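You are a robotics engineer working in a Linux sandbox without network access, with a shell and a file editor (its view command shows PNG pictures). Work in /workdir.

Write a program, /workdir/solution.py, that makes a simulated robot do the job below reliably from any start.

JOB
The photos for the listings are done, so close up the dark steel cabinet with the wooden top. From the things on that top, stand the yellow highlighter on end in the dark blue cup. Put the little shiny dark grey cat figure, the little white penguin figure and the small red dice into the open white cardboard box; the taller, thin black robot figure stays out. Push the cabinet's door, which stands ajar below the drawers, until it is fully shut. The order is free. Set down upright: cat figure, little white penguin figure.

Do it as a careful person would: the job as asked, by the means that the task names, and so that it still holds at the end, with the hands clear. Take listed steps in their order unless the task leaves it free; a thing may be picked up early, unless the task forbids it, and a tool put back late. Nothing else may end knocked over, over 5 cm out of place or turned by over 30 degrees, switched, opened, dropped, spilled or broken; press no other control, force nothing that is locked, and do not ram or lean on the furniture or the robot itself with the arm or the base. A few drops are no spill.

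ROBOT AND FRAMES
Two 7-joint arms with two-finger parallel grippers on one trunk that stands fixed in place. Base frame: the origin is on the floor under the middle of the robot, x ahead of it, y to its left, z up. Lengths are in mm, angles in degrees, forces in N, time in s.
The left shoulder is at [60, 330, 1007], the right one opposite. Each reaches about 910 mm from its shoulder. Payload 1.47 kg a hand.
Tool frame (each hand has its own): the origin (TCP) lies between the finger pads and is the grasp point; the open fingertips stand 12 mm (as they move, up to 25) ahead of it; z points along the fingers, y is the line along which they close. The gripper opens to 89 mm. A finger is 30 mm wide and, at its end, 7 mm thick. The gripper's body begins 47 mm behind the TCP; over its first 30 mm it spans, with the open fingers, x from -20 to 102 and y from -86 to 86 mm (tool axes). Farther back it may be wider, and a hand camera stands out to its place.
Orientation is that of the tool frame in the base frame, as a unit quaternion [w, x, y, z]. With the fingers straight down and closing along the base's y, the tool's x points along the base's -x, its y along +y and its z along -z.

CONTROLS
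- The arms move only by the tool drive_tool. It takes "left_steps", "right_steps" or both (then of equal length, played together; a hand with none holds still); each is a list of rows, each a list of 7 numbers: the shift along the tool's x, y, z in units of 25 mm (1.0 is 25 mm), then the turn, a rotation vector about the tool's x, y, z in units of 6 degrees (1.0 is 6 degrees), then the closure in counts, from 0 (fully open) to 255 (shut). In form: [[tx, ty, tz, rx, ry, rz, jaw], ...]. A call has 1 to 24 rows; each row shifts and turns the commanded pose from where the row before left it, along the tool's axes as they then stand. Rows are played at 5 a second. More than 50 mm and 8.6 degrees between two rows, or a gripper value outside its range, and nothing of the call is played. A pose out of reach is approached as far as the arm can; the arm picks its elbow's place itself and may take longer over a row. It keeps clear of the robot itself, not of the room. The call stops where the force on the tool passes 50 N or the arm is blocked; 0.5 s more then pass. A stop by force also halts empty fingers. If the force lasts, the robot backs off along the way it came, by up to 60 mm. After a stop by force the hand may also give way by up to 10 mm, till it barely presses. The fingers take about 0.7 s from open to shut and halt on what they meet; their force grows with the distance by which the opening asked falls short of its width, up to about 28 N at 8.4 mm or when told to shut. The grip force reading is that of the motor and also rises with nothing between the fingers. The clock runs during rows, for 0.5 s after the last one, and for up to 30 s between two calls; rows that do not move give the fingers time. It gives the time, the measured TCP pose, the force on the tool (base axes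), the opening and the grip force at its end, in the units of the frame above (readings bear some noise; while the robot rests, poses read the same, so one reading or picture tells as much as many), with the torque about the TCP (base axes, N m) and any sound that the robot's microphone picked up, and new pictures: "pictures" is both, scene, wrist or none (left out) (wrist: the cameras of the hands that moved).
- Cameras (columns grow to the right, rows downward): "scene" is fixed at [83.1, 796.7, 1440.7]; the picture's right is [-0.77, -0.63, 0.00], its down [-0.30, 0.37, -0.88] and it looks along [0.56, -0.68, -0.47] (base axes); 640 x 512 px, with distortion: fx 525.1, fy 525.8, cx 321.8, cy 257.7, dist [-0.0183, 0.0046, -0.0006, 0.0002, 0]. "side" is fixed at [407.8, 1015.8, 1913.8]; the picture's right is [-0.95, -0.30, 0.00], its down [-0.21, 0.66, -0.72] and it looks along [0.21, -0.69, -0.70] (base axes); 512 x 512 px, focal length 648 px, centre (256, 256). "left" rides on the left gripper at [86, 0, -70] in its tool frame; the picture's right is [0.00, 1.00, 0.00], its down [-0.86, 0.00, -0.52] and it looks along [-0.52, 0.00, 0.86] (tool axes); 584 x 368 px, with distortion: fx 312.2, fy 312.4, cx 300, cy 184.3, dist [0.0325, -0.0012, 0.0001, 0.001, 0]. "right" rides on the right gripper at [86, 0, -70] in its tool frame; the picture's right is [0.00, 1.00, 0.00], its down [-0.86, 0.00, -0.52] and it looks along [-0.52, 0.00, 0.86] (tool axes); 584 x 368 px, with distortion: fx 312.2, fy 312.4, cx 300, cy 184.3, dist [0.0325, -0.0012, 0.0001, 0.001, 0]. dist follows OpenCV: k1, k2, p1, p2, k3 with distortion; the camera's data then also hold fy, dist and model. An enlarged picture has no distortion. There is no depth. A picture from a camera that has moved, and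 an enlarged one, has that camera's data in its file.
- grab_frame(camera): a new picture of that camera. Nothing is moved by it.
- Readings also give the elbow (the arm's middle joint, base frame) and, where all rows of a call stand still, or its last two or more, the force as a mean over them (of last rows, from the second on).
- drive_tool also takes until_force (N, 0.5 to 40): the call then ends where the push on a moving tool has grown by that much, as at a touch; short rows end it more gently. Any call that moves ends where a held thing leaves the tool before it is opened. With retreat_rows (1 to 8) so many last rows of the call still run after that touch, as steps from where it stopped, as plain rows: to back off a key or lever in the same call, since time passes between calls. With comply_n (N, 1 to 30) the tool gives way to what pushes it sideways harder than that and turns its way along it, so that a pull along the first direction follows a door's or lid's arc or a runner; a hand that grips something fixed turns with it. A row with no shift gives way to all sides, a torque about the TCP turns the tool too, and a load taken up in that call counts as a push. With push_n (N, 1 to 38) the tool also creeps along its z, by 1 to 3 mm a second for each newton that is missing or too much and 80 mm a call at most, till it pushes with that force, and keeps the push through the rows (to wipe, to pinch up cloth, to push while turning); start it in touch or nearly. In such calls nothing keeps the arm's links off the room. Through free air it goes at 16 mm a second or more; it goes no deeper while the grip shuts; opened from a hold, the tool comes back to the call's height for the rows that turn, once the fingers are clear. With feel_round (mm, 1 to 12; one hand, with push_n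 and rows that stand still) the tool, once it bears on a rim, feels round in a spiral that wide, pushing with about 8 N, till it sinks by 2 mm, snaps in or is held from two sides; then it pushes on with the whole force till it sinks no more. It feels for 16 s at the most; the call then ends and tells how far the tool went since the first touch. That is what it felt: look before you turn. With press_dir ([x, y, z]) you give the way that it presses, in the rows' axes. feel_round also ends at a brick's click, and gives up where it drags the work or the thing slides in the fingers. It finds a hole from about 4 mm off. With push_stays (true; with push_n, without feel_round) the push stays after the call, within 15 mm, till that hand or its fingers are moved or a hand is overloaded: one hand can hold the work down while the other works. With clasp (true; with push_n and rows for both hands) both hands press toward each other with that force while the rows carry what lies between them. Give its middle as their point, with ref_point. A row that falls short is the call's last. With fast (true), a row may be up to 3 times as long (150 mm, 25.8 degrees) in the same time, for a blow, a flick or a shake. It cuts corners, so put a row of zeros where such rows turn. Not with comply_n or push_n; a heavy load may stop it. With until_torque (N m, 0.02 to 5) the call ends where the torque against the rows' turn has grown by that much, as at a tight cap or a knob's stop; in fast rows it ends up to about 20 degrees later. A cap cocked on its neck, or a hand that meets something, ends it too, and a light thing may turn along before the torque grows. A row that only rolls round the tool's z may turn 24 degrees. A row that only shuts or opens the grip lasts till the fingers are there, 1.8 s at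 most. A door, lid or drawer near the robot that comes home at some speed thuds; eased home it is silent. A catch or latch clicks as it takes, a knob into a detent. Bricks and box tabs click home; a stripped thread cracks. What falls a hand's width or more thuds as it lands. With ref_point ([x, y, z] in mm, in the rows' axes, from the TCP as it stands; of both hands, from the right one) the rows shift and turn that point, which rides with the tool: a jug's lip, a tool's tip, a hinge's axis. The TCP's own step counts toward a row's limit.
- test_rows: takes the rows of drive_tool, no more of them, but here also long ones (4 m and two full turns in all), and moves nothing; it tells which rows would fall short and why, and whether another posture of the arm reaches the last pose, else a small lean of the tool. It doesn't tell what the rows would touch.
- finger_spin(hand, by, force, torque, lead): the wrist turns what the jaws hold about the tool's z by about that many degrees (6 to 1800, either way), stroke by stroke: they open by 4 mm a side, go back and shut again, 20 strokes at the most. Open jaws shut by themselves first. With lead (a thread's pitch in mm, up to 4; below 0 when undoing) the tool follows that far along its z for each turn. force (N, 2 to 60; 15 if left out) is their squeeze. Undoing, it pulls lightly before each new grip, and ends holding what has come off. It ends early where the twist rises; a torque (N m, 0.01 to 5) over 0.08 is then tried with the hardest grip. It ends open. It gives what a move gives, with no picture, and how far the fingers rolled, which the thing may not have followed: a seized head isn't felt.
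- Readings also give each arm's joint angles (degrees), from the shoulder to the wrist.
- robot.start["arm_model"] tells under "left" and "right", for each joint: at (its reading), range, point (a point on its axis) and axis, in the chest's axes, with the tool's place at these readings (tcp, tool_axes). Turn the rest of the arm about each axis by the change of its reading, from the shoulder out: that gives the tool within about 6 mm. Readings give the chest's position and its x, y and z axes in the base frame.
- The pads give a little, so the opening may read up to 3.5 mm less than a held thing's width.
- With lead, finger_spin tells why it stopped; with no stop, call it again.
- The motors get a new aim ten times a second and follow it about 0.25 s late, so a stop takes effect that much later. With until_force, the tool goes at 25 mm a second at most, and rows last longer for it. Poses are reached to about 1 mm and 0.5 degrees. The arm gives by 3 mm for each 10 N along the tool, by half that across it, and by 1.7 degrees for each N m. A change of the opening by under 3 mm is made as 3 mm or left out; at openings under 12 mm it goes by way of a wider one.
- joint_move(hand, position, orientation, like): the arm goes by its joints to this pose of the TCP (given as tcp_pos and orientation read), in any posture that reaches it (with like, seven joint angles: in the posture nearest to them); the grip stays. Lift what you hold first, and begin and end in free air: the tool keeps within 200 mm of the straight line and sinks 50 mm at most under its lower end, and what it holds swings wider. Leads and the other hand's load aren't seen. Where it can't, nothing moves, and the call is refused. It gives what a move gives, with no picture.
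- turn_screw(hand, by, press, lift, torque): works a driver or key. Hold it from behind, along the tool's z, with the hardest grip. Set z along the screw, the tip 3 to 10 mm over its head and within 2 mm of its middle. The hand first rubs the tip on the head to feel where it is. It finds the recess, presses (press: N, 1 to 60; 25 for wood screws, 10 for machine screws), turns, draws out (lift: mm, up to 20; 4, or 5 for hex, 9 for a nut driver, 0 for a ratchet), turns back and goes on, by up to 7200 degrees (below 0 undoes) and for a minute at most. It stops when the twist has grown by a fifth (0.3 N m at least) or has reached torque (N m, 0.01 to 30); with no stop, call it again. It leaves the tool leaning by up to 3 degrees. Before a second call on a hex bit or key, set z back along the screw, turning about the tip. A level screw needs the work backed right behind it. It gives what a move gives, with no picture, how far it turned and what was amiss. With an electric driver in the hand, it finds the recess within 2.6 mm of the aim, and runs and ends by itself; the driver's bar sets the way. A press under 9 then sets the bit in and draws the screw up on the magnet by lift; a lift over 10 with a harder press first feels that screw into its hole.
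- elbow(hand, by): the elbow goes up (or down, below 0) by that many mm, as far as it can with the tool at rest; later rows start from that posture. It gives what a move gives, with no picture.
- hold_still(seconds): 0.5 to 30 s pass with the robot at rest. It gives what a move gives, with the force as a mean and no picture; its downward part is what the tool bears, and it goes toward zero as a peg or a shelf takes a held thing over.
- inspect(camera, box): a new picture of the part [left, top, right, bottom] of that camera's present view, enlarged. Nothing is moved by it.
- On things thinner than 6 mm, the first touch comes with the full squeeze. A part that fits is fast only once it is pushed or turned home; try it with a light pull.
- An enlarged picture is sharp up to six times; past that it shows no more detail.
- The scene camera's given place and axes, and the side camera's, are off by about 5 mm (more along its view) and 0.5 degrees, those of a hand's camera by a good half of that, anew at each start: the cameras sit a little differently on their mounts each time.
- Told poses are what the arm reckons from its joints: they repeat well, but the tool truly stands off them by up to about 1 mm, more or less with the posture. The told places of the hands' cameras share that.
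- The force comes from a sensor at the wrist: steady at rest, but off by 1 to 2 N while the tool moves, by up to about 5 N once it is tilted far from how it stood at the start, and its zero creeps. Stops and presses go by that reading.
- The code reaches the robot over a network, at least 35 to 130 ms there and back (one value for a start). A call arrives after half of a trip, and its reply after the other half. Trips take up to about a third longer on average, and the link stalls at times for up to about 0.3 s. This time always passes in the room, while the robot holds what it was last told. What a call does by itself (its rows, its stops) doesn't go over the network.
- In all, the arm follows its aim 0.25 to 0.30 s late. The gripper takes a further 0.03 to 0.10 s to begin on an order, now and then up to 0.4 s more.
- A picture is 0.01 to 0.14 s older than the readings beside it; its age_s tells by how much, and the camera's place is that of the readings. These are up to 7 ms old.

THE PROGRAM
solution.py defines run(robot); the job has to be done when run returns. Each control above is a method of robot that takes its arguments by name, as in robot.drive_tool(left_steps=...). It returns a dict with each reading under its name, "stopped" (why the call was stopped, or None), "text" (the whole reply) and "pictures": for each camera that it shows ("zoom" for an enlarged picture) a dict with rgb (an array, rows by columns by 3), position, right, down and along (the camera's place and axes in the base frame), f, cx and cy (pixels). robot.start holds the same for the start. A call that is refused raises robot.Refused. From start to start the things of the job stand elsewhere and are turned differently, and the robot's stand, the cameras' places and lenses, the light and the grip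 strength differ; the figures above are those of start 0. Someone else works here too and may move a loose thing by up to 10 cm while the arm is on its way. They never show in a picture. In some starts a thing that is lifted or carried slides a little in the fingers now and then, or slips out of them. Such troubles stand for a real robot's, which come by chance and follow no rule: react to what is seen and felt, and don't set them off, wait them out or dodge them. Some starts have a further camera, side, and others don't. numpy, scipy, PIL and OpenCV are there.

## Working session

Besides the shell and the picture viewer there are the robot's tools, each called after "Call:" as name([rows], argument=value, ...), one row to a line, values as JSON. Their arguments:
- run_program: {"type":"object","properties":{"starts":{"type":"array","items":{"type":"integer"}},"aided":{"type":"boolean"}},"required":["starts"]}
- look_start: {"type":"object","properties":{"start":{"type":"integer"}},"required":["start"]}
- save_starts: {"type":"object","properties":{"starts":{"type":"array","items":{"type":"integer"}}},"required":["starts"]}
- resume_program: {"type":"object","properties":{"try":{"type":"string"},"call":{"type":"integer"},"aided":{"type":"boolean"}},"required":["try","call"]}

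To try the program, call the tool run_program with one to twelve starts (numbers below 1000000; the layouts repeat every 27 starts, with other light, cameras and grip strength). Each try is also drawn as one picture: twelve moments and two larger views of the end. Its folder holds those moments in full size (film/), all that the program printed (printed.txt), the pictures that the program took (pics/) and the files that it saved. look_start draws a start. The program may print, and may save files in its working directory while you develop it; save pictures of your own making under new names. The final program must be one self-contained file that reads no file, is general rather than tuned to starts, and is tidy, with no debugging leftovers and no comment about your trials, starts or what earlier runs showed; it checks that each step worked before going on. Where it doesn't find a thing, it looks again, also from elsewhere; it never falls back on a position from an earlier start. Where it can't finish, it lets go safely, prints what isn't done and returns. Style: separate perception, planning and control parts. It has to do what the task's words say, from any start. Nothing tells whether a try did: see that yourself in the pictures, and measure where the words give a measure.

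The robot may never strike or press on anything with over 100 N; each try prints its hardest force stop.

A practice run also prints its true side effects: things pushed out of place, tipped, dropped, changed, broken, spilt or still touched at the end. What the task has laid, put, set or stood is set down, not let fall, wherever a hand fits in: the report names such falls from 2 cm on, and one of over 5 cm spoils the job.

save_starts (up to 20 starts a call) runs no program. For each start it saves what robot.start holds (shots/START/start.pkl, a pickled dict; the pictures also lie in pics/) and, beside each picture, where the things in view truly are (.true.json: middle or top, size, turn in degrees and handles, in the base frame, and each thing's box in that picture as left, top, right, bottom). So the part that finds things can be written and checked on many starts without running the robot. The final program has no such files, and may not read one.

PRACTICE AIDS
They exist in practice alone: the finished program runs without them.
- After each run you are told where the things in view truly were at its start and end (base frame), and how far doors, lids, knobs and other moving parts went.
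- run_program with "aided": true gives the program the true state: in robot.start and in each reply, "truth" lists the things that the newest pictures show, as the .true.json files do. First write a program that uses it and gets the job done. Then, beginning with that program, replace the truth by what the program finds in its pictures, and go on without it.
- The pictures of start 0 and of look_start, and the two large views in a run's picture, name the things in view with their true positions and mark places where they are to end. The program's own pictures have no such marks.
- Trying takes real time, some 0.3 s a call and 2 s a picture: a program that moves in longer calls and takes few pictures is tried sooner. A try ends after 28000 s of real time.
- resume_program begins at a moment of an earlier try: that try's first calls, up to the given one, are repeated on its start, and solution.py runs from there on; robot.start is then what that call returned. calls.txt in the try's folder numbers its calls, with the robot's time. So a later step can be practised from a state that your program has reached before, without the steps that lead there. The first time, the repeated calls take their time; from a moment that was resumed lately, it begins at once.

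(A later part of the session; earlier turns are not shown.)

```bash
cd /workdir && ls && wc -l src/* && cat src/10_models.py src/20_world.py
```

```text
build.py
dev.py
kin0.py
lg.py
mont.py
off.py
pics
probe_lib.py
pt.py
runs
shots
sol.py
solution.py
src
start0
t1.py
t10.py
t11.py
t12.py
t13.py
t14.py
t15.py
t16.py
t2.py
t3.py
t4.py
t5.py
t6.py
t7.py
t8.py
t9.py
tab.py
v
vw.py
x_aid.py
x_dev.py
  253 src/10_models.py
   21 src/20_world.py
  105 src/24_views.py
  185 src/26_finding.py
  256 src/30_planning.py
   97 src/32_paths.py
  282 src/34_grasps.py
   63 src/36_door.py
   88 src/40_control.py
  120 src/50_job.py
 1470 total
"""Clear the cabinet's top into the cup and the box, and push the cabinet's door shut.

Parts: models (sizes of the furniture, the things and the robot), perception (pictures to poses),
planning (grasps, set-downs and free paths), control (robot calls) and the job itself.
Lengths are in mm, poses are 4x4 matrices in the base frame, joint angles are in radians.
"""
from collections import namedtuple
from copy import copy
from itertools import islice, product

import cv2
import numpy as np
from scipy.optimize import minimize
from scipy.sparse.csgraph import dijkstra
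from scipy.spatial.transform import Rotation

# ======================================================================================
# MODELS
# ======================================================================================

HANDS = ("left", "right")
UP = np.array([0.0, 0.0, 1.0])


class Setback(Exception):
    """A step did not work out; the job looks again and plans anew."""


def shift(x=0.0, y=0.0, z=0.0):
    """Translation(s) as pose matrices; the arguments broadcast."""
    xyz = np.stack(np.broadcast_arrays(x, y, z), -1)
    pose = np.tile(np.eye(4), xyz.shape[:-1] + (1, 1))
    pose[..., :3, 3] = xyz
    return pose


def turn(axis, degrees):
    """Rotation(s) about the axis 'x', 'y' or 'z' as pose matrices."""
    angle = np.radians(degrees)
    i, j = {"x": (1, 2), "y": (2, 0), "z": (0, 1)}[axis]
    pose = np.tile(np.eye(4), np.shape(angle) + (1, 1))
    pose[..., i, i] = pose[..., j, j] = np.cos(angle)
    pose[..., j, i], pose[..., i, j] = np.sin(angle), -np.sin(angle)
    return pose


def leaning(tilt):
    """Tool pointing down and leaning toward +x by `tilt` degrees, its camera on the +x side."""
    return turn("y", -np.asarray(tilt, float)) @ turn("x", 180)


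def apply(pose, points):
    return np.asarray(points, float) @ pose[:3, :3].T + pose[:3, 3]


def moved(pose, offset):
    pose = pose.copy()
    pose[..., :3, 3] += offset
    return pose


def heading(vector):
    return np.degrees(np.arctan2(vector[..., 1], vector[..., 0]))


def norm(vectors):
    return np.linalg.norm(vectors, axis=-1)


def grid(*axes):
    """All combinations of the axes' values, one flat array per axis."""
    return [a.ravel() for a in np.meshgrid(*axes, indexing="ij")]


def beads(start, end, radius, gap):
    """A row of spheres (x, y, z, radius) at most `gap` apart."""
    count = int(np.ceil(norm(np.subtract(end, start)) / gap)) + 1
    return np.c_[np.linspace(start, end, count), np.full(count, radius)]


def placed(pose, spheres):
    return np.c_[apply(pose, spheres[:, :3]), spheres[:, 3]]


def cuboid(low, high, step=np.inf):
    """Points that span a block: its corners, and more in between if they would lie over `step` apart."""
    return np.c_[tuple(grid(*(np.linspace(a, b, 2 + int((b - a) / step)) for a, b in zip(low, high))))]


def lathe(*rings, sides=12):
    """Points that span a round body about z, from its (height, radius) rings."""
    angles = np.linspace(0, 2 * np.pi, sides, endpoint=False)
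    return np.concatenate([np.c_[radius * np.cos(angles), radius * np.sin(angles), np.full(sides, z)] for z, radius in rings])


# ---- Furniture, in the cabinet's frame: origin under the door's hinge, x inward, y to the left.
TOP, TOP_THICKNESS = 930.0, 28.0
TOP_FRONT, TOP_BACK, TOP_RIGHT, TOP_LEFT = -3.0, 455.0, -305.0, 695.0
DOOR_WIDTH, DOOR_THICKNESS, DOOR_BOTTOM, DOOR_TOP = 627.0, 20.0, 165.0, 600.0
CARCASS = ((-5, -1300, 0), (TOP_BACK, 700, TOP))
FIXTURES = (
    ((-66, -1000, 920), (TOP_BACK, TOP_RIGHT + 2, 1610)),   # light tent
    ((TOP_BACK, -1500, 0), (600, 1500, 2500)),              # wall
    ((412, -65, TOP), (TOP_BACK, 25, 1105)),                # socket, plug and hanging cord
    ((-38, -325, 640), (0, -105, 850)),                     # drawer handles
    ((-38, 200, 640), (0, 445, 850)),                       # drawer handles of the left neighbour
    ((-38, 35, 300), (0, 75, 490)),                         # its door handle
    ((-150, -1300, 600), (0, -630, 900)),                   # open drawers of the right neighbour
    ((-900, -1500, 0), (0, -700, 720)),                     # boxes on the floor
)
CORD = ((445, -28), (405, -45), (365, -78), (335, -118), (316, -160), (325, -198), (341, -235), (346, -275), (341, -303))
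SURFACE = cuboid((TOP_FRONT, TOP_RIGHT, TOP), (TOP_BACK, TOP_LEFT, TOP), 50)
FRONT_EDGE = cuboid((TOP_FRONT, TOP_RIGHT, TOP - TOP_THICKNESS), (TOP_FRONT, TOP_LEFT, TOP), 50)
WALL = cuboid((TOP_BACK, TOP_RIGHT, TOP), (TOP_BACK, TOP_LEFT, TOP + 300), 100)
WIRING = [np.r_[cuboid((*a, TOP), (*a, TOP + 8)), cuboid((*b, TOP), (*b, TOP + 8))] for a, b in zip(CORD, CORD[1:])]
WIRING += [cuboid((425, -65, 1015), (TOP_BACK, 25, 1105)), cuboid((430, -35, TOP), (450, -10, 1015))]

# ---- Things. Their frames have z along their axis and the origin at their foot.
CAT, PENGUIN, DICE, PEN = "cat figure", "penguin figure", "dice", "highlighter"
CUP, BOX, ROBOT_FIGURE = "cup", "box", "robot figure"
FIGURES = (CAT, PENGUIN)
BOX_HALF, BOX_HEIGHT, BOX_WALL, BOX_FLOOR = (85.0, 60.0), 60.0, 2.5, 3.0
CUP_FOOT_RADIUS, CUP_RIM_RADIUS, CUP_HEIGHT, CUP_WALL, CUP_FLOOR = 35.0, 40.0, 110.0, 3.5, 4.0
PEN_CAP = 29.5

# Length along the axis, height of the axis when lying, jaw opening to take it and to let it go, heights on
# the axis where it is pinched when standing and when lying, and spheres that stand in for it as an obstacle.
Shape = namedtuple("Shape", "length lying_height take_opening release_opening standing_holds lying_holds spheres")
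SHAPES = {
    CAT: Shape(50, 9.0, 46, 24, (31, 36), (37,),
               np.array([(0, 0, 10, 12.0), (0, 0, 24, 9), (0, 0, 40, 11)])),
    PENGUIN: Shape(39, 8.5, 46, 28, (15, 21, 27, 32), (31,),
                   np.array([(0, 0, 11, 12.5), (0, 0, 20, 10), (0, 0, 31, 9)])),
    DICE: Shape(19, 9.5, 46, 28, (), (), np.array([(0, 0, 9.5, 14.0)])),
    PEN: Shape(99, 7.5, 42, 26, (), (78, 62, 46, 14),
               np.r_[beads((0, 0, 9), (0, 0, 24), 12, 8), beads((0, 0, 34), (0, 0, 92), 7.5, 8)]),
    ROBOT_FIGURE: Shape(75, 8.0, 0, 0, (), (), beads((0, 0, 12), (0, 0, 62), 19, 17)),
}


# How things look: convex parts by the tint that they show. The first tint is the most telling one.
BOX_RIM = cuboid((-BOX_HALF[0], -BOX_HALF[1], BOX_HEIGHT), (*BOX_HALF, BOX_HEIGHT))
CUP_RIM = lathe((CUP_HEIGHT, CUP_RIM_RADIUS), sides=24)
LOOKS = {
    CAT: {"speck": [lathe((0, 9.5), (2, 9.5)), lathe((2, 7), (12, 8.5), (31, 4)), lathe((31, 4), (37, 7), (44, 7), (49, 4))]},
    PENGUIN: {"speck": [lathe((0, 6.5), (6, 8), (14, 10.5), (24, 6)), lathe((24, 5), (29, 7.5), (34, 7), (39, 3))]},
    DICE: {"red": [cuboid((-9.2, -9.2, 0), (9.2, 9.2, 18.8))]},
    PEN: {"yellow": [lathe((PEN_CAP, 7.8), (100, 7.8))], "speck": [lathe((-1, 8.5), (PEN_CAP, 8.5))]},
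    ROBOT_FIGURE: {"speck": [cuboid((-6, -10, 0), (6, 10, 35)), cuboid((-6, -15, 35), (6, 15, 62)), lathe((62, 6), (75, 6))]},
    CUP: {"blue": [CUP_RIM], "plain": [np.r_[CUP_RIM, lathe((0, CUP_FOOT_RADIUS), sides=24)]]},
    BOX: {"plain": [np.r_[BOX_RIM, BOX_RIM * (1, 1, 0)]],
          "ridge": [np.r_[side, side - BOX_WALL * np.sign(side) * (1, 1, 0)]
                    for side in (BOX_RIM[BOX_RIM[:, axis] * sign > 0] for axis, sign in product((0, 1), (1, -1)))]},
}
FIGURE_LIGHT = {CAT: 0.0, PENGUIN: 0.45}  # logarithm of their brightness beside the wood's


def is_upright(pose):
    return pose[2, 2] > 0.9


def lying_pose(name, x, y, direction, floor=TOP):
    """Pose of a thing that lies with its middle at (x, y) and its top end toward `direction`."""
    shape = SHAPES[name]
    return shift(x, y, floor + shape.lying_height) @ turn("z", direction) @ turn("y", 90) @ shift(z=-shape.length / 2)


def middle(name, pose):
    return apply(pose, (0, 0, SHAPES[name].length / 2)) if name in SHAPES else pose[:3, 3]


# ---- Robot: stand, joint chain (modified DH: twist sign, length, offset) and link shapes.
STAND = (((-135, -465, 690), (175, 465, 740)), ((-100, -100, 0), (100, 100, 690)), ((-140, -35, 740), (-70, 35, 1900)))
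SHOULDER = {"left": np.array([60.0, 330.0, 1007.0]), "right": np.array([60.0, -330.0, 1007.0])}
CHAIN = ((0, 0, 0), (-1, 0, 0), (1, 0, 293), (1, 52.5, 0), (1, 77.5, 342.5), (1, 0, 0), (-1, 76, 97))
FLANGE_TO_TCP, MOST_WRIST_DISTANCE = 149.8, 643.0
JOINT_LOW = np.radians([-168, -60, -168, 25, -168, -70, -168])
JOINT_HIGH = np.radians([168, 108, 168, 145, 168, 160, 168])
READING_SIGN = {"left": np.array([-1, 1, -1, -1, -1, 1, -1]), "right": np.array([1, 1, 1, -1, 1, 1, 1])}
READING_ZERO = np.array([0, 0, 0, 180.0, 0, 0, 0])
LINKS = (  # link, capsule ends and radius for the right arm; the left arm is its mirror image
    (0, (0, 0, -200), (0, 0, 0), 50), (0, (0, 0, 0), (0, 80, 0), 50),
    (1, (0, 0, 80), (0, -60, 80), 50), (1, (0, -60, 80), (0, -150, 0), 50),
    (2, (0, 0, -140), (20, 0, -10), 50), (2, (52.5, 0, 0), (52.5, -78, 0), 47),
    (3, (0, 0, 78), (77.5, -80, 74), 47), (3, (77.5, -80, 74), (77.5, -90, 0), 48),
    (4, (0, 0, -230), (0, 0, -150), 43), (4, (0, 0, -150), (0, 52, -60), 39), (4, (0, 52, -60), (0, 52, 0), 41),
    (5, (0, 0, -30), (0, 0, 30), 42), (5, (0, 0, 0), (76, 0, 0), 42),
)
PAD_HALF_WIDTH, PAD_LENGTH, PAD_THICKNESS, FULL_OPENING = 16.0, 40.0, 7.0, 89.0
CAMERA_PLACE, CAMERA_TILT = np.array([86.0, 0.0, -70.0]), 31.2
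CAMERA_ALONG = turn("y", -CAMERA_TILT)[:3, 2]
SHUT_FINGERS = [cuboid((0, -5.9, 0), (13.4, 5.9, 24.5)), cuboid((-5, -13.1, -5), (5, 13.1, 16))]


def other_hand(hand):
    return HANDS[1 - HANDS.index(hand)]


def link_spheres(hand):
    """The link that carries each sphere of the arm, and the spheres in their links' frames."""
    rows = [(link, beads(a, b, radius, 40)) for link, a, b, radius in LINKS]
    owner = np.concatenate([np.full(len(s), link) for link, s in rows])
    spheres = np.concatenate([s for _, s in rows])
    if hand == "left":
        spheres[np.arange(len(owner)), np.where(owner % 2, 2, 1)] *= -1
    return owner, spheres


def fingertip(opening):
    """How far the fingertips stand ahead of the TCP."""
    return 25.3 - 55 + np.sqrt(55 ** 2 - (opening / 2 - 9) ** 2)


def both_fingers(spheres):
    return np.r_[spheres, spheres * (1, -1, 1, 1)]


def pad_spheres(opening):
    tip, y = fingertip(opening), opening / 2 + PAD_THICKNESS / 2
    rows = [beads((x, y, tip - 3.5), (x, y, tip - PAD_LENGTH + 3.5), 3.5, 6) for x in np.linspace(-12.5, 12.5, 5)]
    return both_fingers(np.concatenate(rows))


def housing_spheres(opening):
    """Close-fitting spheres for all of the gripper but its pads."""
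    tip, half = fingertip(opening), opening / 2
    joint = np.array([0, half + 11, tip - 45])
    corner = (0, np.interp(opening, (0, 19, 54, 89), (47, 55, 69, 80)), np.interp(opening, (0, 19, 54, 89), (-42, -44, -53, -65)))
    finger = [beads((x, half + 9.5, tip - 13), (x, half + 9.5, tip - 40), 4.5, 7) for x in (-4, 4)]
    finger += [beads(joint + (x, 0, 0), (x, 22, -52), 6, 8) for x in (-9, 0, 9)]
    finger += [beads(joint, corner, 7.5, 8), beads(corner, (0, 45, -78), 7.5, 9)]
    body = []
    for z, back, front in ((-56, -11, 20), (-69, -13, 21), (-83, -15, 22), (-98, -18, 23)):
        outline = [(back, -42, z), (back, 42, z), (front, 42, z), (front, -42, z)]
        body += [beads(a, b, 10, 14)[1:] for a, b in zip(outline, outline[1:] + outline[:1])]
    body += [beads((4, -28, -56), (4, 28, -56), 10, 14), beads((0, -20, -122), (0, 20, -122), 35, 14)]
    body += [beads((0, 0, -155), (0, 0, -250), 41, 24), [(0, 42, -160, 13)]]
    body += [beads((x, -13, z), (x, 13, z), 5, 9) for x, z in product((-51, -38), (-85, -99, -114))]
    body += [beads((35, 0, -120), (83, 0, -90), 7, 9), [(90.5, 0, -82, 20)]]
    return np.concatenate([both_fingers(np.concatenate(finger))] + body)


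def hull_spheres(opening):
    """A few generous spheres that enclose the whole gripper."""
    tip, half = fingertip(opening), opening / 2
    finger = [(x, half + 5, tip - z, 14) for x, z in product((-8, 8), (9, 26))]
    finger += [(0, half + 11, tip - 48, 22), (0, 44 + 0.3 * opening, -45 - 0.2 * opening, 21),
               (4, 32, -72, 36), (2, 22, -115, 41)]
    body = [(4, 0, -72, 36), (-42, 0, -99, 29), (60, 0, -105, 20), (90.5, 0, -82, 22),
            (0, 5, -160, 50), (0, 0, -205, 45), (0, 0, -250, 44)]
    return np.r_[both_fingers(np.array(finger)), body]


class World:
    """What the robot believes: the cabinet's frame, the door's angle, the things' poses, its own postures."""

    def __init__(self, cabinet, postures):
        self.cabinet, self.door_angle, self.things, self.postures = cabinet, 0.0, {}, postures

    def on_top(self, point):
        x, y, _ = apply(np.linalg.inv(self.cabinet), point)
        return TOP_FRONT < x < TOP_BACK and TOP_RIGHT < y < TOP_LEFT

    def in_box(self, points):
        """Whether the points lie over the box's floor."""
        return np.all(np.abs(apply(np.linalg.inv(self.things[BOX]), points)[..., :2]) < BOX_HALF, -1)

    def with_idle_arm_parked(self, busy):
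        world = copy(self)
        world.postures = {hand: q if hand == busy else PARKED[hand] for hand, q in self.postures.items()}
        return world


PARKED = {"left": np.radians([75, -55, 0, 45, 0, 100, 0.0]), "right": np.radians([-70, -55, 0, 45, 0, 100, 0.0])}
```

```bash
cd /workdir && cat src/24_views.py src/26_finding.py
```

```text
# ======================================================================================
# PERCEPTION
# ======================================================================================

# ---- Pictures, and what their pixels say.

def ramp(value, against, in_favour):
    """Evidence that runs from -1 to +1."""
    return np.clip(2 * (value - against) / (in_favour - against) - 1, -1, 1).astype(np.float32)


def morph(image, operation, size):
    size = 2 * int(size / 2) + 1
    return cv2.morphologyEx(image, operation, np.ones((size, size), np.uint8))


class View:
    """A picture freed from distortion, with its camera. Its tints are maps of evidence for kinds of surface."""

    def __init__(self, picture, robot_spheres, camera_error=0.0):
        self.position = np.array(picture["position"]) + camera_error
        self.axes = np.array([picture[key] for key in ("right", "down", "along")])
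        self.focus = np.array([picture["f"], picture.get("fy", picture["f"])])
        self.centre = np.array([picture["cx"], picture["cy"]])
        self.scale = picture["f"] / max(self.position[2] - TOP, 60)  # pixels to the mm, at the most, on the top
        lens = np.eye(3)
        lens[[0, 1], [0, 1]], lens[:2, 2] = self.focus, self.centre
        self.size = np.array(picture["rgb"].shape[1::-1])
        maps = cv2.initUndistortRectifyMap(lens, np.array(picture.get("dist", np.zeros(5))), None, lens,
                                           tuple(self.size.tolist()), cv2.CV_32FC1)
        self.rgb = cv2.remap(picture["rgb"].astype(np.float32), *maps, cv2.INTER_LINEAR, borderMode=cv2.BORDER_REPLICATE)
        self.clear = np.all([(m > 2) & (m < end - 3) for m, end in zip(maps, self.size)], 0) & ~self.behind(robot_spheres)
        self.read_tints()

    def read_tints(self):
        """Colour ratios relative to the wood's; they hardly change with the light or in shadow."""
        logs = np.log(cv2.GaussianBlur(self.rgb, (0, 0), 0.8) + 6)
        red, green, blue = logs.transpose(2, 0, 1)
        woody = (np.abs(red - green - 0.27) < 0.15) & (np.abs(red - blue - 0.8) < 0.3) & (red > 4.3)
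        wood = np.median(logs[woody], 0) if woody.mean() > 0.02 else np.log([170, 130, 76], dtype=np.float32)
        red, green, blue = (logs - wood).transpose(2, 0, 1)
        bluish, greenish = blue - red, green - red
        self.light = (red + green + blue) / 3
        ground = morph(np.maximum(cv2.GaussianBlur(bluish, (0, 0), 2), -0.05), cv2.MORPH_OPEN, 36 * self.scale)
        black = np.minimum(ramp(morph(self.light, cv2.MORPH_BLACKHAT, 36 * self.scale), 0.7, 1.2), ramp(greenish, 0.4, 0.2))
        speck = np.maximum(ramp(bluish - ground, 0.15, 0.5), black)
        yellow = np.minimum(ramp(green - blue + 0.5 * np.minimum(green, 0), 0.2, 0.65), ramp(abs(greenish - 0.3), 0.5, 0.3))
        self.tints = {
            "wood": np.min([ramp(np.abs(bluish), 0.55, 0.35), ramp(greenish, 0.8, 0.5), ramp(self.light, -1.6, -1.2)], 0),
            "plain": np.minimum(ramp(bluish, 0.25, 0.55), ramp(blue - green, -0.35, -0.05)),
            "speck": np.maximum(speck, np.minimum(yellow, 0)) * (1 + ramp(ground, 0.45, 0.3)) / 2,
            "yellow": np.maximum(yellow, np.minimum(speck, 0)),
            "red": ramp(greenish, -0.12, -0.45),
            "blue": ramp(blue - green, 0.55, 0.85),
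            "ridge": 2 + 2 * ramp(morph(blue, cv2.MORPH_TOPHAT, 5 * self.scale + 4), 0.04, 0.3),
        }

    def project(self, points):
        """Pixels of those points that lie in front of the camera."""
        local = (points - self.position) @ self.axes.T
        local = local[local[:, 2] > 20]
        return local[:, :2] / local[:, 2:] * self.focus + self.centre

    def point_at(self, pixel, height):
        ray = np.append((pixel - self.centre) / self.focus, 1) @ self.axes
        return self.position + ray * (height - self.position[2]) / ray[2]

    def behind(self, spheres):
        """Mask of the pixels that the spheres hide."""
        mask = np.zeros(self.size[::-1], np.uint8)
        depth = (spheres[:, :3] - self.position) @ self.axes[2]
        spheres, depth = spheres[depth > spheres[:, 3] + 20], depth[depth > spheres[:, 3] + 20]
        radii = self.focus[0] * (spheres[:, 3] + 1) * norm(spheres[:, :3] - self.position) / depth ** 2
        for (u, v), radius in zip(self.project(spheres[:, :3]), radii):
            cv2.circle(mask, (int(u), int(v)), int(radius) + 2, 1, -1)
        return mask > 0

    def outline(self, parts):
        """The window of the picture that convex parts lie in, and their mask in it."""
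        hulls = [pixels for pixels in map(self.project, parts) if len(pixels)]
        every = np.concatenate(hulls) if hulls else np.zeros((1, 2))
        low = np.clip(every.min(0), 0, self.size - 1).astype(int)
        high = np.clip(every.max(0) + 2, low + 1, self.size).astype(int)
        mask = np.zeros((high - low)[::-1], np.uint8)
        for pixels in hulls:
            cv2.fillConvexPoly(mask, cv2.convexHull(((pixels - low) * 16).astype(np.int32)), 1, shift=4)
        return (slice(low[1], high[1]), slice(low[0], high[0])), mask

    def cover(self, pose, parts, margin=0.0):
        """Mask of the parts in the whole picture, grown or shrunk by about `margin` mm."""
        cover = np.zeros(self.size[::-1], np.uint8)
        window, cover[window] = self.outline([apply(pose, part) for part in parts])
        scale = self.focus[0] / norm(apply(pose, parts[0].mean(0)) - self.position)
        return morph(cover, cv2.MORPH_DILATE if margin > 0 else cv2.MORPH_ERODE, 2 * abs(margin) * scale + 1) > 0

    def roughness(self, within):
        """Evidence for a body with crisp edges on the smooth floor of the box."""
        grey = cv2.GaussianBlur(np.sqrt(self.rgb.mean(2) + 4), (0, 0), 1.2)
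        bends = np.sqrt(sum(cv2.Sobel(grey, -1, *order) ** 2 for order in ((2, 0), (1, 1), (1, 1), (0, 2))))
        bends = cv2.GaussianBlur(bends, (0, 0), 1.2)
        bends = np.where(within, bends / np.median(bends), 0)
        solid = morph(morph(bends, cv2.MORPH_CLOSE, 10 * self.scale), cv2.MORPH_OPEN, 6 * self.scale + 3)
        return ramp(solid, 1.5, 3.5)


# ---- Fitting the models to the evidence.

# A pose, the evidence summed over its outlines, the mean evidence there, how light the body is beside the wood,
# and how much of its outline the best view shows, and shows filled.
Fit = namedtuple("Fit", "pose score match light shown filled")
FINGER_REACH = 20


class Search:
    """The evidence that some views hold for one body: pairs of a view and its maps for the body's tints."""

    def __init__(self, looks, witnesses):
        self.looks, self.tint, self.witnesses = looks, next(iter(looks)), witnesses
        self.points = np.concatenate([part for parts in looks.values() for part in parts])

    def outlines(self, pose):
        for tint, parts in self.looks.items():
            parts = [apply(pose, part) for part in parts]
            for view, maps in self.witnesses:
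                yield view, maps[tint], *view.outline(parts)

    def score(self, pose):
        return sum(float((evidence[window] * mask).sum()) for _, evidence, window, mask in self.outlines(pose))

    def judge(self, pose):
        weight = sum(float((np.abs(evidence[window]) * mask).sum()) for _, evidence, window, mask in self.outlines(pose))
        shown, filled, lights = 0.0, 0.0, [[0.0]]
        for view, evidence, window, mask in islice(self.outlines(pose), len(self.witnesses)):
            pixels = view.project(apply(pose, np.concatenate(self.looks[self.tint]))).astype(np.float32)
            whole = max(mask.sum(), 1, 0.8 * cv2.contourArea(cv2.convexHull(pixels)) if len(pixels) else np.inf)
            inside = evidence[window] * mask
            shown, filled = max(shown, np.sum(np.abs(inside) > 0.3) / whole), max(filled, np.sum(inside > 0.3) / whole)
            lights.append(view.light[window][inside > 0.3])
        score = self.score(pose)
        return Fit(pose, score, score / max(weight, 1), np.percentile(np.concatenate(lights), 70), shown, filled)

    def refine(self, pose, step, trust=0.01):
        """Shift and turn the body on its floor till it fits best, trying steps of about `step` mm first.

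        With more trust in the given pose, it takes clearer evidence to move it.
        """
        centre, lever = apply(pose, self.points.mean(0)), np.ptp(self.points, axis=0).max() / 2
        drag = trust * lever * sum((view.focus[0] / norm(view.position - centre)) ** 2 for view, _ in self.witnesses)

        def changed(change):
            return moved(turn("z", np.degrees(change[2] / lever)) @ moved(pose, -centre), centre + (*change[:2], 0))

        def cost(change):
            return drag * norm(change) - self.score(changed(change))

        change = np.zeros(3)
        for size in (step, -step / 3):
            simplex = change + np.r_[np.zeros((1, 3)), size * np.eye(3)]
            change = minimize(cost, change, method="Nelder-Mead",
                              options=dict(initial_simplex=simplex, xatol=0.3, fatol=np.inf)).x
        return self.judge(changed(change))

    def seeds(self, width, height, count=3):
        """Spots at that height behind the densest patches of evidence."""
        spots = []
        for view, maps in self.witnesses:
            size = max(3, int(0.7 * width * view.scale))
            density = cv2.blur(maps[self.tint], (size, size))
            for _ in range(count):
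                _, peak, _, pixel = cv2.minMaxLoc(cv2.GaussianBlur(density, (0, 0), 2))
                if peak < 0.05:
                    break
                cv2.circle(density, pixel, 2 * size + 4, -1, -1)
                spot = view.point_at(pixel, height)
                if all(norm(spot - other) > width for other in spots):
                    spots.append(spot)
        return spots

    def best_near(self, poses, step, tries=2):
        """The best fit that grows out of the most promising of the poses."""
        promising = sorted(poses, key=self.score, reverse=True)[:tries]
        return max((self.refine(pose, step) for pose in promising), key=lambda fit: fit.score)


def find_cabinet(views, guess=None):
    """The cabinet's frame, from its wooden top."""
    search = Search({"wood": [np.r_[SURFACE, FRONT_EDGE]]}, [(view, {"wood": view.tints["wood"] * view.clear}) for view in views])
    if guess is not None:
        return search.refine(guess, 8)
    poses = [shift(x, y) @ turn("z", yaw) @ shift(*-SURFACE.mean(0)[:2])
             for x, y, _ in search.seeds(150, TOP, 2) for yaw in range(-60, 91, 15)]
    return search.best_near(poses, 64, 4) if poses else None


def open_ground(view, world, name, boxed):
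    """Pixels that can tell about the thing: those with a known background and nothing else in them."""
    if boxed:
        ground = view.cover(world.things[BOX], [BOX_RIM], -6)
    else:
        ground = view.cover(world.cabinet, [SURFACE], -5)
        if name in (BOX, CUP):
            ground |= view.cover(world.cabinet, [SURFACE[SURFACE[:, 0] > TOP_BACK - 60], WALL], -5)
        ground &= ~view.cover(world.cabinet, WIRING, 6)
    for other, pose in world.things.items():
        if other != name and not (boxed and other == BOX):
            ground &= ~view.cover(pose, [part for parts in LOOKS[other].values() for part in parts], 4)
    return ground & view.clear


def search_for(name, views, world, boxed=False):
    witnesses = []
    for view in views:
        ground = open_ground(view, world, name, boxed)
        tints = dict(view.tints)
        if boxed or name in FIGURES:
            rough = view.roughness(ground)
            tints["speck"] = rough if boxed else np.clip(tints["speck"] + 0.6 * (1 + rough), -1, 1)
        witnesses.append((view, {tint: tints[tint] * ground for tint in LOOKS[name]}))
    return Search(LOOKS[name], witnesses)


def resting_fit(search, name, spot, floor):
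    """The best fit near the spot. A figure counts as lying only where that fits clearly better."""
    x, y, _ = spot
    step, fits = 25 if name in (BOX, CUP) else 6, []
    if name != PEN:
        turns = {BOX: range(0, 180, 20), DICE: (0, 30, 60), ROBOT_FIGURE: (0, 60, 120)}.get(name, (0,))
        fits.append(search.best_near([shift(x, y, floor) @ turn("z", yaw) for yaw in turns], step))
    if name == PEN or name in FIGURES:
        slid = shift(z=-12 * (name == PEN))
        fits.append(search.best_near([lying_pose(name, x, y, yaw, floor) @ slid for yaw in range(0, 360, 30)], step, 4))
    return max(fits, key=lambda fit: fit.score * (1.15 if is_upright(fit.pose) else 1))


def sightings(name, views, world, boxed=False):
    """Convincing fits of the thing on the top or in the box, apart from each other, the best first."""
    search, floor = search_for(name, views, world, boxed), TOP + BOX_FLOOR * boxed
    width, height = {BOX: (100, 45), CUP: (60, 105), ROBOT_FIGURE: (20, 45), PEN: (15, 8), DICE: (18, 10)}.get(name, (18, 18))
    fits = [resting_fit(search, name, spot, floor) for spot in search.seeds(width, floor + height)]
    found = []
    for fit in sorted(fits, key=lambda fit: -fit.score):
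        here = middle(name, fit.pose)
        if (fit.filled > 0.45 and fit.match > 0.1 and world.on_top(here) and (name != ROBOT_FIGURE or fit.light < -0.5)
                and all(norm(here - middle(name, other.pose)) > 22 for other in found)):
            found.append(fit)
    return found


def find_things(names, views, world, boxed=False):
    """Enter those of the named things in the world that the views show, the large and telling ones first."""
    for name in (CUP, BOX, PEN, DICE, ROBOT_FIGURE):
        for fit in sightings(name, views, world, boxed)[:1] if name in names else ():
            world.things[name] = fit.pose
    figures = {name: sightings(name, views, world, boxed)[:2] for name in FIGURES if name in names}
    choices = []
    for fits in product(*([None, *found] for found in figures.values())):
        chosen = {name: fit for name, fit in zip(figures, fits) if fit}
        spots = [middle(name, fit.pose) for name, fit in chosen.items()]
        if len(spots) < 2 or norm(spots[0] - spots[1]) > 16:
            worth = sum(np.log(fit.score) - ((fit.light - FIGURE_LIGHT[name]) / 0.4) ** 2 for name, fit in chosen.items())
            choices.append((len(chosen), worth, chosen))
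    world.things.update({name: fit.pose for name, fit in max(choices, key=lambda choice: choice[:2])[2].items()})


def door_evidence(views, cabinet, angles):
    """For each angle, how clearly the views show the lit top edge of the door there."""
    angle, across, along = grid(angles, np.linspace(-14, DOOR_THICKNESS + 14, 13), np.linspace(200, DOOR_WIDTH - 10, 40))
    points = (cabinet @ turn("z", -angle) @ shift(across, -along, DOOR_TOP))[:, :3, 3]
    total = np.zeros(len(angles))
    for view in views:
        if len(pixels := view.project(points)) == len(points):
            pixels = pixels.astype(np.float32).reshape(-1, 40, 2)
            light = cv2.remap(np.where(view.clear, view.light, np.nan), pixels, None, cv2.INTER_LINEAR,
                              borderValue=np.nan).reshape(len(angles), 13, 40)
            strip, sides = light[:, 5:8].mean(1), (light[:, :3].mean(1), light[:, -3:].mean(1))
            contrasts = [np.nan_to_num(np.tanh((strip - side) / 0.15)).mean(1) for side in sides]
            total += sum(contrasts)
    return total


def finger_votes(view, tool):
    """How well the outline of the shut fingers fits the picture, for each shift of it by up to FINGER_REACH pixels."""
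    mask = view.cover(tool, SHUT_FINGERS).astype(np.float32)
    top, left, right, reach = rows.min() - 8, columns.min() - 8, columns.max() + 8, FINGER_REACH
    edges = (cv2.GaussianBlur(mask, (0, 0), 2) - cv2.GaussianBlur(mask, (0, 0), 0.8))[top:top + 60, left:right]
    grey = np.log(view.rgb.mean(2) + 20)[top - reach:top + 60 + reach, left - reach:right + reach]
    return cv2.matchTemplate(grey, edges, cv2.TM_CCOEFF)
```

```bash
cd /workdir && cat src/30_planning.py src/32_paths.py
```

```text
# ======================================================================================
# PLANNING
# ======================================================================================

# ---- Kinematics, for whole batches of postures at once.

def link_frames(hand, q):
    """Axes and origin (x, y, z, o) of each link for postures q of shape (n, 7)."""
    x, y, z = (np.tile(axis, (len(q), 1)) for axis in np.eye(3))
    origin, frames = np.tile(SHOULDER[hand], (len(q), 1)), []
    cosines, sines = np.cos(q.T)[..., None], np.sin(q.T)[..., None]
    for (twist, length, offset), c, s in zip(CHAIN, cosines, sines):
        if twist:
            y, z = twist * z, -twist * y
        origin = origin + length * x + offset * z
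        x, y = c * x + s * y, c * y - s * x
        frames.append((x, y, z, origin))
    return np.array(frames).transpose(2, 0, 3, 1)


def tool_poses(frames):
    poses = np.tile(np.eye(4), (len(frames), 1, 1))
    poses[:, :3] = frames[:, 6]
    return moved(poses, FLANGE_TO_TCP * poses[:, :3, 2])


def tool_at(hand, q):
    return tool_poses(link_frames(hand, q[None]))[0]


def solve_postures(hand, targets, q, rounds=30):
    """Least joint motion from q to the target poses, as the arm's own controller does it.

    Returns the postures and which of them reach their target inside the joint limits.
    """
    q, lever = q.copy(), 250.0
    todo, reached = np.arange(len(q)), np.zeros(len(q), bool)
    for _ in range(rounds):
        frames = link_frames(hand, q[todo])
        poses = tool_poses(frames)
        twist = Rotation.from_matrix(targets[todo, :3, :3] @ poses[:, :3, :3].transpose(0, 2, 1)).as_rotvec()
        error = np.c_[(targets[todo, :3, 3] - poses[:, :3, 3]) / lever, twist]
        reached[todo] = norm(error) < 5e-4
        keep = ~reached[todo]
        todo, frames, poses, error = todo[keep], frames[keep], poses[keep], error[keep]
        if not len(todo):
            break
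        axes, arms = frames[..., 2], (poses[:, None, :3, 3] - frames[..., 3]) / lever
        columns = np.concatenate([np.cross(axes, arms), axes], -1)
        damping = (1e-5 + 0.02 * norm(error) ** 2)[:, None, None] * np.eye(6)
        step = (columns @ np.linalg.solve(columns.transpose(0, 2, 1) @ columns + damping, error[..., None]))[..., 0]
        q[todo] += step / np.maximum(1, np.abs(step).max(1, keepdims=True) / 0.4)
        q[todo, 3] = np.minimum(q[todo, 3], JOINT_HIGH[3] + 0.05)
    return q, reached & within_limits(q)


def within_limits(q):
    return np.all((q > JOINT_LOW) & (q < JOINT_HIGH), -1)


def wrapped(angles):
    return (angles + np.pi) % (2 * np.pi) - np.pi


def fresh_postures(hand, targets, swivel):
    """Elbow-up postures for the targets, the elbow swung sideways by about `swivel` degrees."""
    wrist = targets[:, :3, 3] - 247 * targets[:, :3, 2] - SHOULDER[hand]
    q = np.tile(np.radians([0, 0, swivel, 70, 0, 50, 0.0]), (len(targets), 1))
    q[:, 0] = np.arctan2(wrist[:, 1], wrist[:, 0]) - 0.8 * np.radians(swivel)
    q[:, 1] = np.radians(15) - np.arctan2(wrist[:, 2] - 100, norm(wrist[:, :2]))
    poses = tool_poses(link_frames(hand, q))
    relative = poses[:, :3, :3].transpose(0, 2, 1) @ targets[:, :3, :3]
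    q[:, 6] = np.arctan2(relative[:, 1, 0] - relative[:, 0, 1], relative[:, 0, 0] + relative[:, 1, 1])
    q, _ = solve_postures(hand, targets, q)
    twisted = np.cos(q[:, 2]) < -0.2
    q[twisted, :3] = q[twisted, :3] * (1, -1, 1) + (np.pi, 0, np.pi)
    return solve_postures(hand, targets, wrapped(q), 1)


def wrist_distance(hand, targets):
    """Least distance of the wrist from the shoulder at these tool poses."""
    hub = targets[:, :3, 3] - 247 * targets[:, :3, 2] - SHOULDER[hand]
    along = np.sum(hub * targets[:, :3, 2], 1)
    return np.hypot(along, np.sqrt(np.maximum(norm(hub) ** 2 - along ** 2, 0)) - 76)


def blend(start, end, fractions):
    """Poses on the straight way from start to end."""
    fractions = np.asarray(fractions)[:, None]
    twist = Rotation.from_matrix(start[:3, :3].T @ end[:3, :3]).as_rotvec()
    poses = shift(*(start[:3, 3] + fractions * (end[:3, 3] - start[:3, 3])).T)
    poses[:, :3, :3] = start[:3, :3] @ Rotation.from_rotvec(fractions * twist).as_matrix()
    return poses


def pose_gap(a, b):
    """Distance and angle (degrees) between two poses."""
    return norm(a[:3, 3] - b[:3, 3]), np.degrees(Rotation.from_matrix(a[:3, :3].T @ b[:3, :3]).magnitude())


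# ---- Obstacles: functions that give the distance of points (3, ...) from them.

def in_frame(frame, points):
    """Coordinates of points in an upright frame."""
    (c, s), (ox, oy, oz) = frame[:2, 0].tolist(), frame[:3, 3].tolist()
    x, y = points[0] - ox, points[1] - oy
    return c * x + s * y, c * y - s * x, points[2] - oz


def block(frame, low, high):
    def distance(points):
        return np.sqrt(sum(np.maximum(np.abs(v - (a + b) / 2) - (b - a) / 2, 0) ** 2
                           for v, a, b in zip(in_frame(frame, points), low, high)))
    return distance


def box_walls(frame):
    def distance(points):
        x, y, z = in_frame(frame, points)
        x, y = np.abs(x) - (BOX_HALF[0] - BOX_WALL / 2), np.abs(y) - (BOX_HALF[1] - BOX_WALL / 2)
        aside = np.hypot(np.maximum(x, 0), np.maximum(y, 0)) - np.minimum(np.maximum(x, y), 0)
        return np.hypot(np.maximum(aside - BOX_WALL / 2, 0), np.maximum(z - BOX_HEIGHT, 0))
    return distance


def cup_wall(frame):
    def distance(points):
        x, y, z = in_frame(frame, points)
        radius = CUP_FOOT_RADIUS + (CUP_RIM_RADIUS - CUP_FOOT_RADIUS) * np.minimum(z / CUP_HEIGHT, 1) - CUP_WALL / 2
        return np.hypot(np.maximum(np.abs(np.hypot(x, y) - radius) - CUP_WALL / 2, 0), np.maximum(z - CUP_HEIGHT, 0))
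    return distance


def balls(spheres):
    spheres = spheres.tolist()

    def distance(points):
        nearest = np.inf
        for x, y, z, r in spheres:
            nearest = np.minimum(nearest, np.sqrt((points[0] - x) ** 2 + (points[1] - y) ** 2 + (points[2] - z) ** 2) - r)
        return nearest
    return distance


def door_blocks(cabinet, angle):
    frame = cabinet @ turn("z", -angle)
    return [block(frame, (0, -DOOR_WIDTH, DOOR_BOTTOM), (DOOR_THICKNESS, 0, DOOR_TOP)),
            block(frame, (-40, -600, 310), (0, -570, 480))]


def carried(poses, spheres):
    """Centres (3, n, m) of spheres that ride with each of the poses."""
    centres = poses[:, :3, :3].astype(np.float32) @ spheres[:, :3].T.astype(np.float32)
    return (centres + poses[:, :3, 3:].astype(np.float32)).transpose(1, 0, 2)


def least_gap(obstacles, centres, radii):
    gap = np.full(centres.shape[1], 1e3)
    for obstacle in obstacles:
        gap = np.minimum(gap, (obstacle(centres) - radii.astype(np.float32)).min(1))
    return gap


def gripper_gap(poses, opening, obstacles, enough=14.0):
    """Clearance of the gripper, exact where it is under `enough`."""
    hull, fine = hull_spheres(opening), np.r_[pad_spheres(opening), housing_spheres(opening)]
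    centres, gap = carried(poses, hull), np.full(len(poses), enough)
    for obstacle in obstacles:
        near = np.flatnonzero((least_gap([obstacle], centres, hull[:, 3]) < gap) & (gap > 0))
        for part in np.array_split(near, len(near) // 1000 + 1):
            gap[part] = np.minimum(gap[part], least_gap([obstacle], carried(poses[part], fine), fine[:, 3]))
    return gap


def shortfall(value, wanted, least):
    """Cost that grows from 0 at `wanted` to 1 at `least`, and is infinite beyond it."""
    lack = np.maximum((wanted - value) / (wanted - least), 0)
    return np.where(lack > 1, np.inf, lack ** 2)


class Space:
    """The room as one arm has to mind it."""

    ARMS = {hand: link_spheres(hand) for hand in HANDS}

    def __init__(self, world, hand, without=(), door=True):
        self.hand, self.cabinet = hand, world.cabinet
        other = other_hand(hand)
        frames = link_frames(other, world.postures[other][None])
        partner = np.r_[np.c_[self.arm_centres(other, frames)[:, 0].T, self.ARMS[other][1][:, 3]],
                        placed(tool_poses(frames)[0], hull_spheres(FULL_OPENING))]
        self.partner = balls(partner + (0, 0, 0, 20))
        self.stand = [block(np.eye(4), *corners) for corners in STAND]
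        self.carcass = block(world.cabinet, *CARCASS)
        self.obstacles = [block(world.cabinet, *corners) for corners in FIXTURES]
        cord = np.concatenate([beads((*a, TOP + 4), (*b, TOP + 4), 7, 25) for a, b in zip(CORD, CORD[1:])])
        self.obstacles.append(balls(placed(world.cabinet, cord)))
        if door:
            self.obstacles += door_blocks(world.cabinet, world.door_angle)
        for name, pose in world.things.items():
            if name not in without:
                self.obstacles.append(box_walls(pose) if name == BOX else cup_wall(pose) if name == CUP
                                      else balls(placed(pose, SHAPES[name].spheres)))

    @classmethod
    def arm_centres(cls, hand, frames):
        owner, spheres = cls.ARMS[hand]
        centres = np.einsum("nmij,mj->inm", frames[:, owner], np.c_[spheres[:, :3], np.ones(len(owner))])
        return centres.astype(np.float32)

    def arm_gap(self, q):
        """Clearance of the arm from the room, the other arm and itself."""
        frames, (owner, spheres) = link_frames(self.hand, q), self.ARMS[self.hand]
        centres, radii, hull = self.arm_centres(self.hand, frames), spheres[:, 3], hull_spheres(60)
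        hand = carried(tool_poses(frames), hull)
        free = owner > 0
        gap = least_gap(self.obstacles + self.stand + [self.carcass, self.partner], centres[..., free], radii[free])
        gap = np.minimum(gap, least_gap(self.stand + [self.partner], hand, hull[:, 3]))
        for inner, outer, outer_radii, slack in ((owner < 3, hand, hull[:, 3], 0),
                                                 (owner < 2, centres[..., owner > 3], radii[owner > 3], 5),
                                                 (owner == 4, hand[..., :-3], hull[:-3, 3], 10)):
            apart = np.sqrt(np.sum((centres[..., inner, None] - outer[:, :, None]) ** 2, 0))
            gap = np.minimum(gap, (apart - radii[inner, None] - outer_radii).min((1, 2)) + slack)
        return gap

    def travel_gap(self, q, opening, load=None):
        """Clearance of the whole arm, with what it holds (spheres in the tool's frame)."""
        poses, obstacles = tool_poses(link_frames(self.hand, q)), self.obstacles + [self.carcass]
        gap = np.minimum(self.arm_gap(q), gripper_gap(poses, opening, obstacles, 30.0))
        if load is not None:
            centres = carried(poses, load)
            gap = np.minimum(gap, least_gap(obstacles + [self.partner], centres, load[:, 3]))
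        return gap

    def postures(self, *stages):
        """Postures that follow each row of tool poses through the stages. Returns cost, first and last posture."""
        count = len(stages[0])
        cost, first, last = np.full(count, np.inf), np.zeros((count, 7)), np.zeros((count, 7))
        for swivel in (0, 35, -35, 70, -70):
            todo = np.flatnonzero(cost > 0.3 + abs(swivel) / 100)
            if not len(todo):
                break
            start, ok = fresh_postures(self.hand, stages[0][todo], swivel)
            todo, start = todo[ok], start[ok]
            q, worst = start, np.zeros(len(todo))
            for stage in stages if len(todo) else ():
                q, ok = solve_postures(self.hand, stage[todo], q, 12)
                margin = np.degrees(np.minimum(q - JOINT_LOW, JOINT_HIGH - q)[:, [0, 1, 2, 4, 5, 6]].min(1))
                here = 2 * shortfall(self.arm_gap(q), 35, 10) + shortfall(margin, 20, 3)
                worst = np.maximum(worst, np.where(ok, here, np.inf))
            worst += abs(swivel) / 200
            better = worst < cost[todo]
            cost[todo[better]], first[todo[better]], last[todo[better]] = worst[better], start[better], q[better]
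        return cost, first, last


# ---- Free paths in joint space.

JOINT_SWEEP = np.array([700, 700, 500, 500, 250, 280, 110.0])  # mm that a radian of each joint may move the hand


def between(a, b, step=12.0):
    return np.linspace(a, b, int(norm((b - a) * JOINT_SWEEP) / step) + 2)


def free_path(space, start, goal, opening, load=None):
    """Postures whose straight connections lead from start to goal with room to spare, or None.

    A load is kept low over the top, so that it would not fall far.
    """
    ends = np.array([start, goal])
    end_gaps = space.travel_gap(ends, opening, load)
    end_spots = apply(np.linalg.inv(space.cabinet), tool_poses(link_frames(space.hand, ends))[:, :3, 3])

    def is_free(q, room, headroom):
        from_ends = norm((q[:, None] - ends) * JOINT_SWEEP)
        needed = np.minimum(room, (np.minimum(end_gaps, room) - 1.5 + 0.04 * from_ends).min(1))
        free = space.travel_gap(q, opening, load) > needed
        if load is not None:
            spots = apply(np.linalg.inv(space.cabinet), tool_poses(link_frames(space.hand, q))[:, :3, 3])
            free &= (spots[:, 0] > min(end_spots[:, 0].min() - 8, 50)) & (spots[:, 2] < end_spots[:, 2].max() + headroom)
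        return free

    random = np.random.default_rng(0)
    for room, headroom in ((22, 60), (14, 120), (9, 300)):
        def leg_is_free(a, b):
            q = between(a, b)
            return is_free(q[::6], room, headroom).all() and is_free(q, room, headroom).all()

        if leg_is_free(start, goal):
            return [start, goal]
        stops = np.concatenate([raised_postures(space.hand, start, goal), tucked_postures(space.hand, start, goal),
                                scattered_postures(random, start, goal)])
        stops = stops[is_free(stops, room + 4, headroom)]
        path = shortest_route(np.r_[ends, stops], leg_is_free)
        if path is not None:
            return straightened(path, leg_is_free)
    return None


def raised_postures(hand, start, goal):
    """Stops above and around the straight way of the tool."""
    fractions, dx, dy, dz = grid(np.linspace(0, 1, 5), (-60, 0, 60), (-60, 0, 60), (0, 45, 110))
    targets = moved(blend(tool_at(hand, start), tool_at(hand, goal), fractions), np.c_[dx, dy, dz])
    q, ok = solve_postures(hand, targets, start + fractions[:, None] * (goal - start))
    return q[ok]


def tucked_postures(hand, start, goal):
    """Stops with the arm partly or wholly folded up over its shoulder."""
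    along, folded, swung = grid(np.linspace(0, 1, 9), np.linspace(0, 1, 6), np.radians([-20, 0, 20]))
    q = start + along[:, None] * (goal - start)
    q[:, 1:6] += folded[:, None] * (PARKED[hand] - q)[:, 1:6]
    q[:, 0] += swung
    return q[within_limits(q)]


def scattered_postures(random, start, goal, count=500):
    spread = random.uniform(0.05, 0.7, (count, 1)) * random.normal(size=(count, 7))
    q = start + random.uniform(0, 1, (count, 1)) * (goal - start) + spread
    return q[within_limits(q)]


def shortest_route(stops, leg_is_free, most_checks=250):
    """Shortest way from stop 0 to stop 1; legs are only checked once they lie on it."""
    length = norm((stops[:, None] - stops) * JOINT_SWEEP)
    cost, checked = length + length ** 2 / 150 + 20, set()
    while len(checked) < most_checks:
        _, before = dijkstra(np.where(np.isfinite(cost), cost, 0), indices=0, return_predecessors=True)
        if before[1] < 0:
            return None
        route = [1]
        while route[0]:
            route.insert(0, before[route[0]])
        for leg in zip(route, route[1:]):
            if leg not in checked:
                checked.add(leg)
                if not leg_is_free(*stops[list(leg)]):
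                    cost[leg] = cost[leg[::-1]] = np.inf
                    break
        else:
            return list(stops[route])
    return None


def straightened(path, leg_is_free):
    """The path without the stops that it does not need."""
    kept = [0]
    while kept[-1] < len(path) - 1:
        kept.append(next(i for i in range(len(path) - 1, 0, -1) if i == kept[-1] + 1 or leg_is_free(path[kept[-1]], path[i])))
    return [path[i] for i in kept]
```

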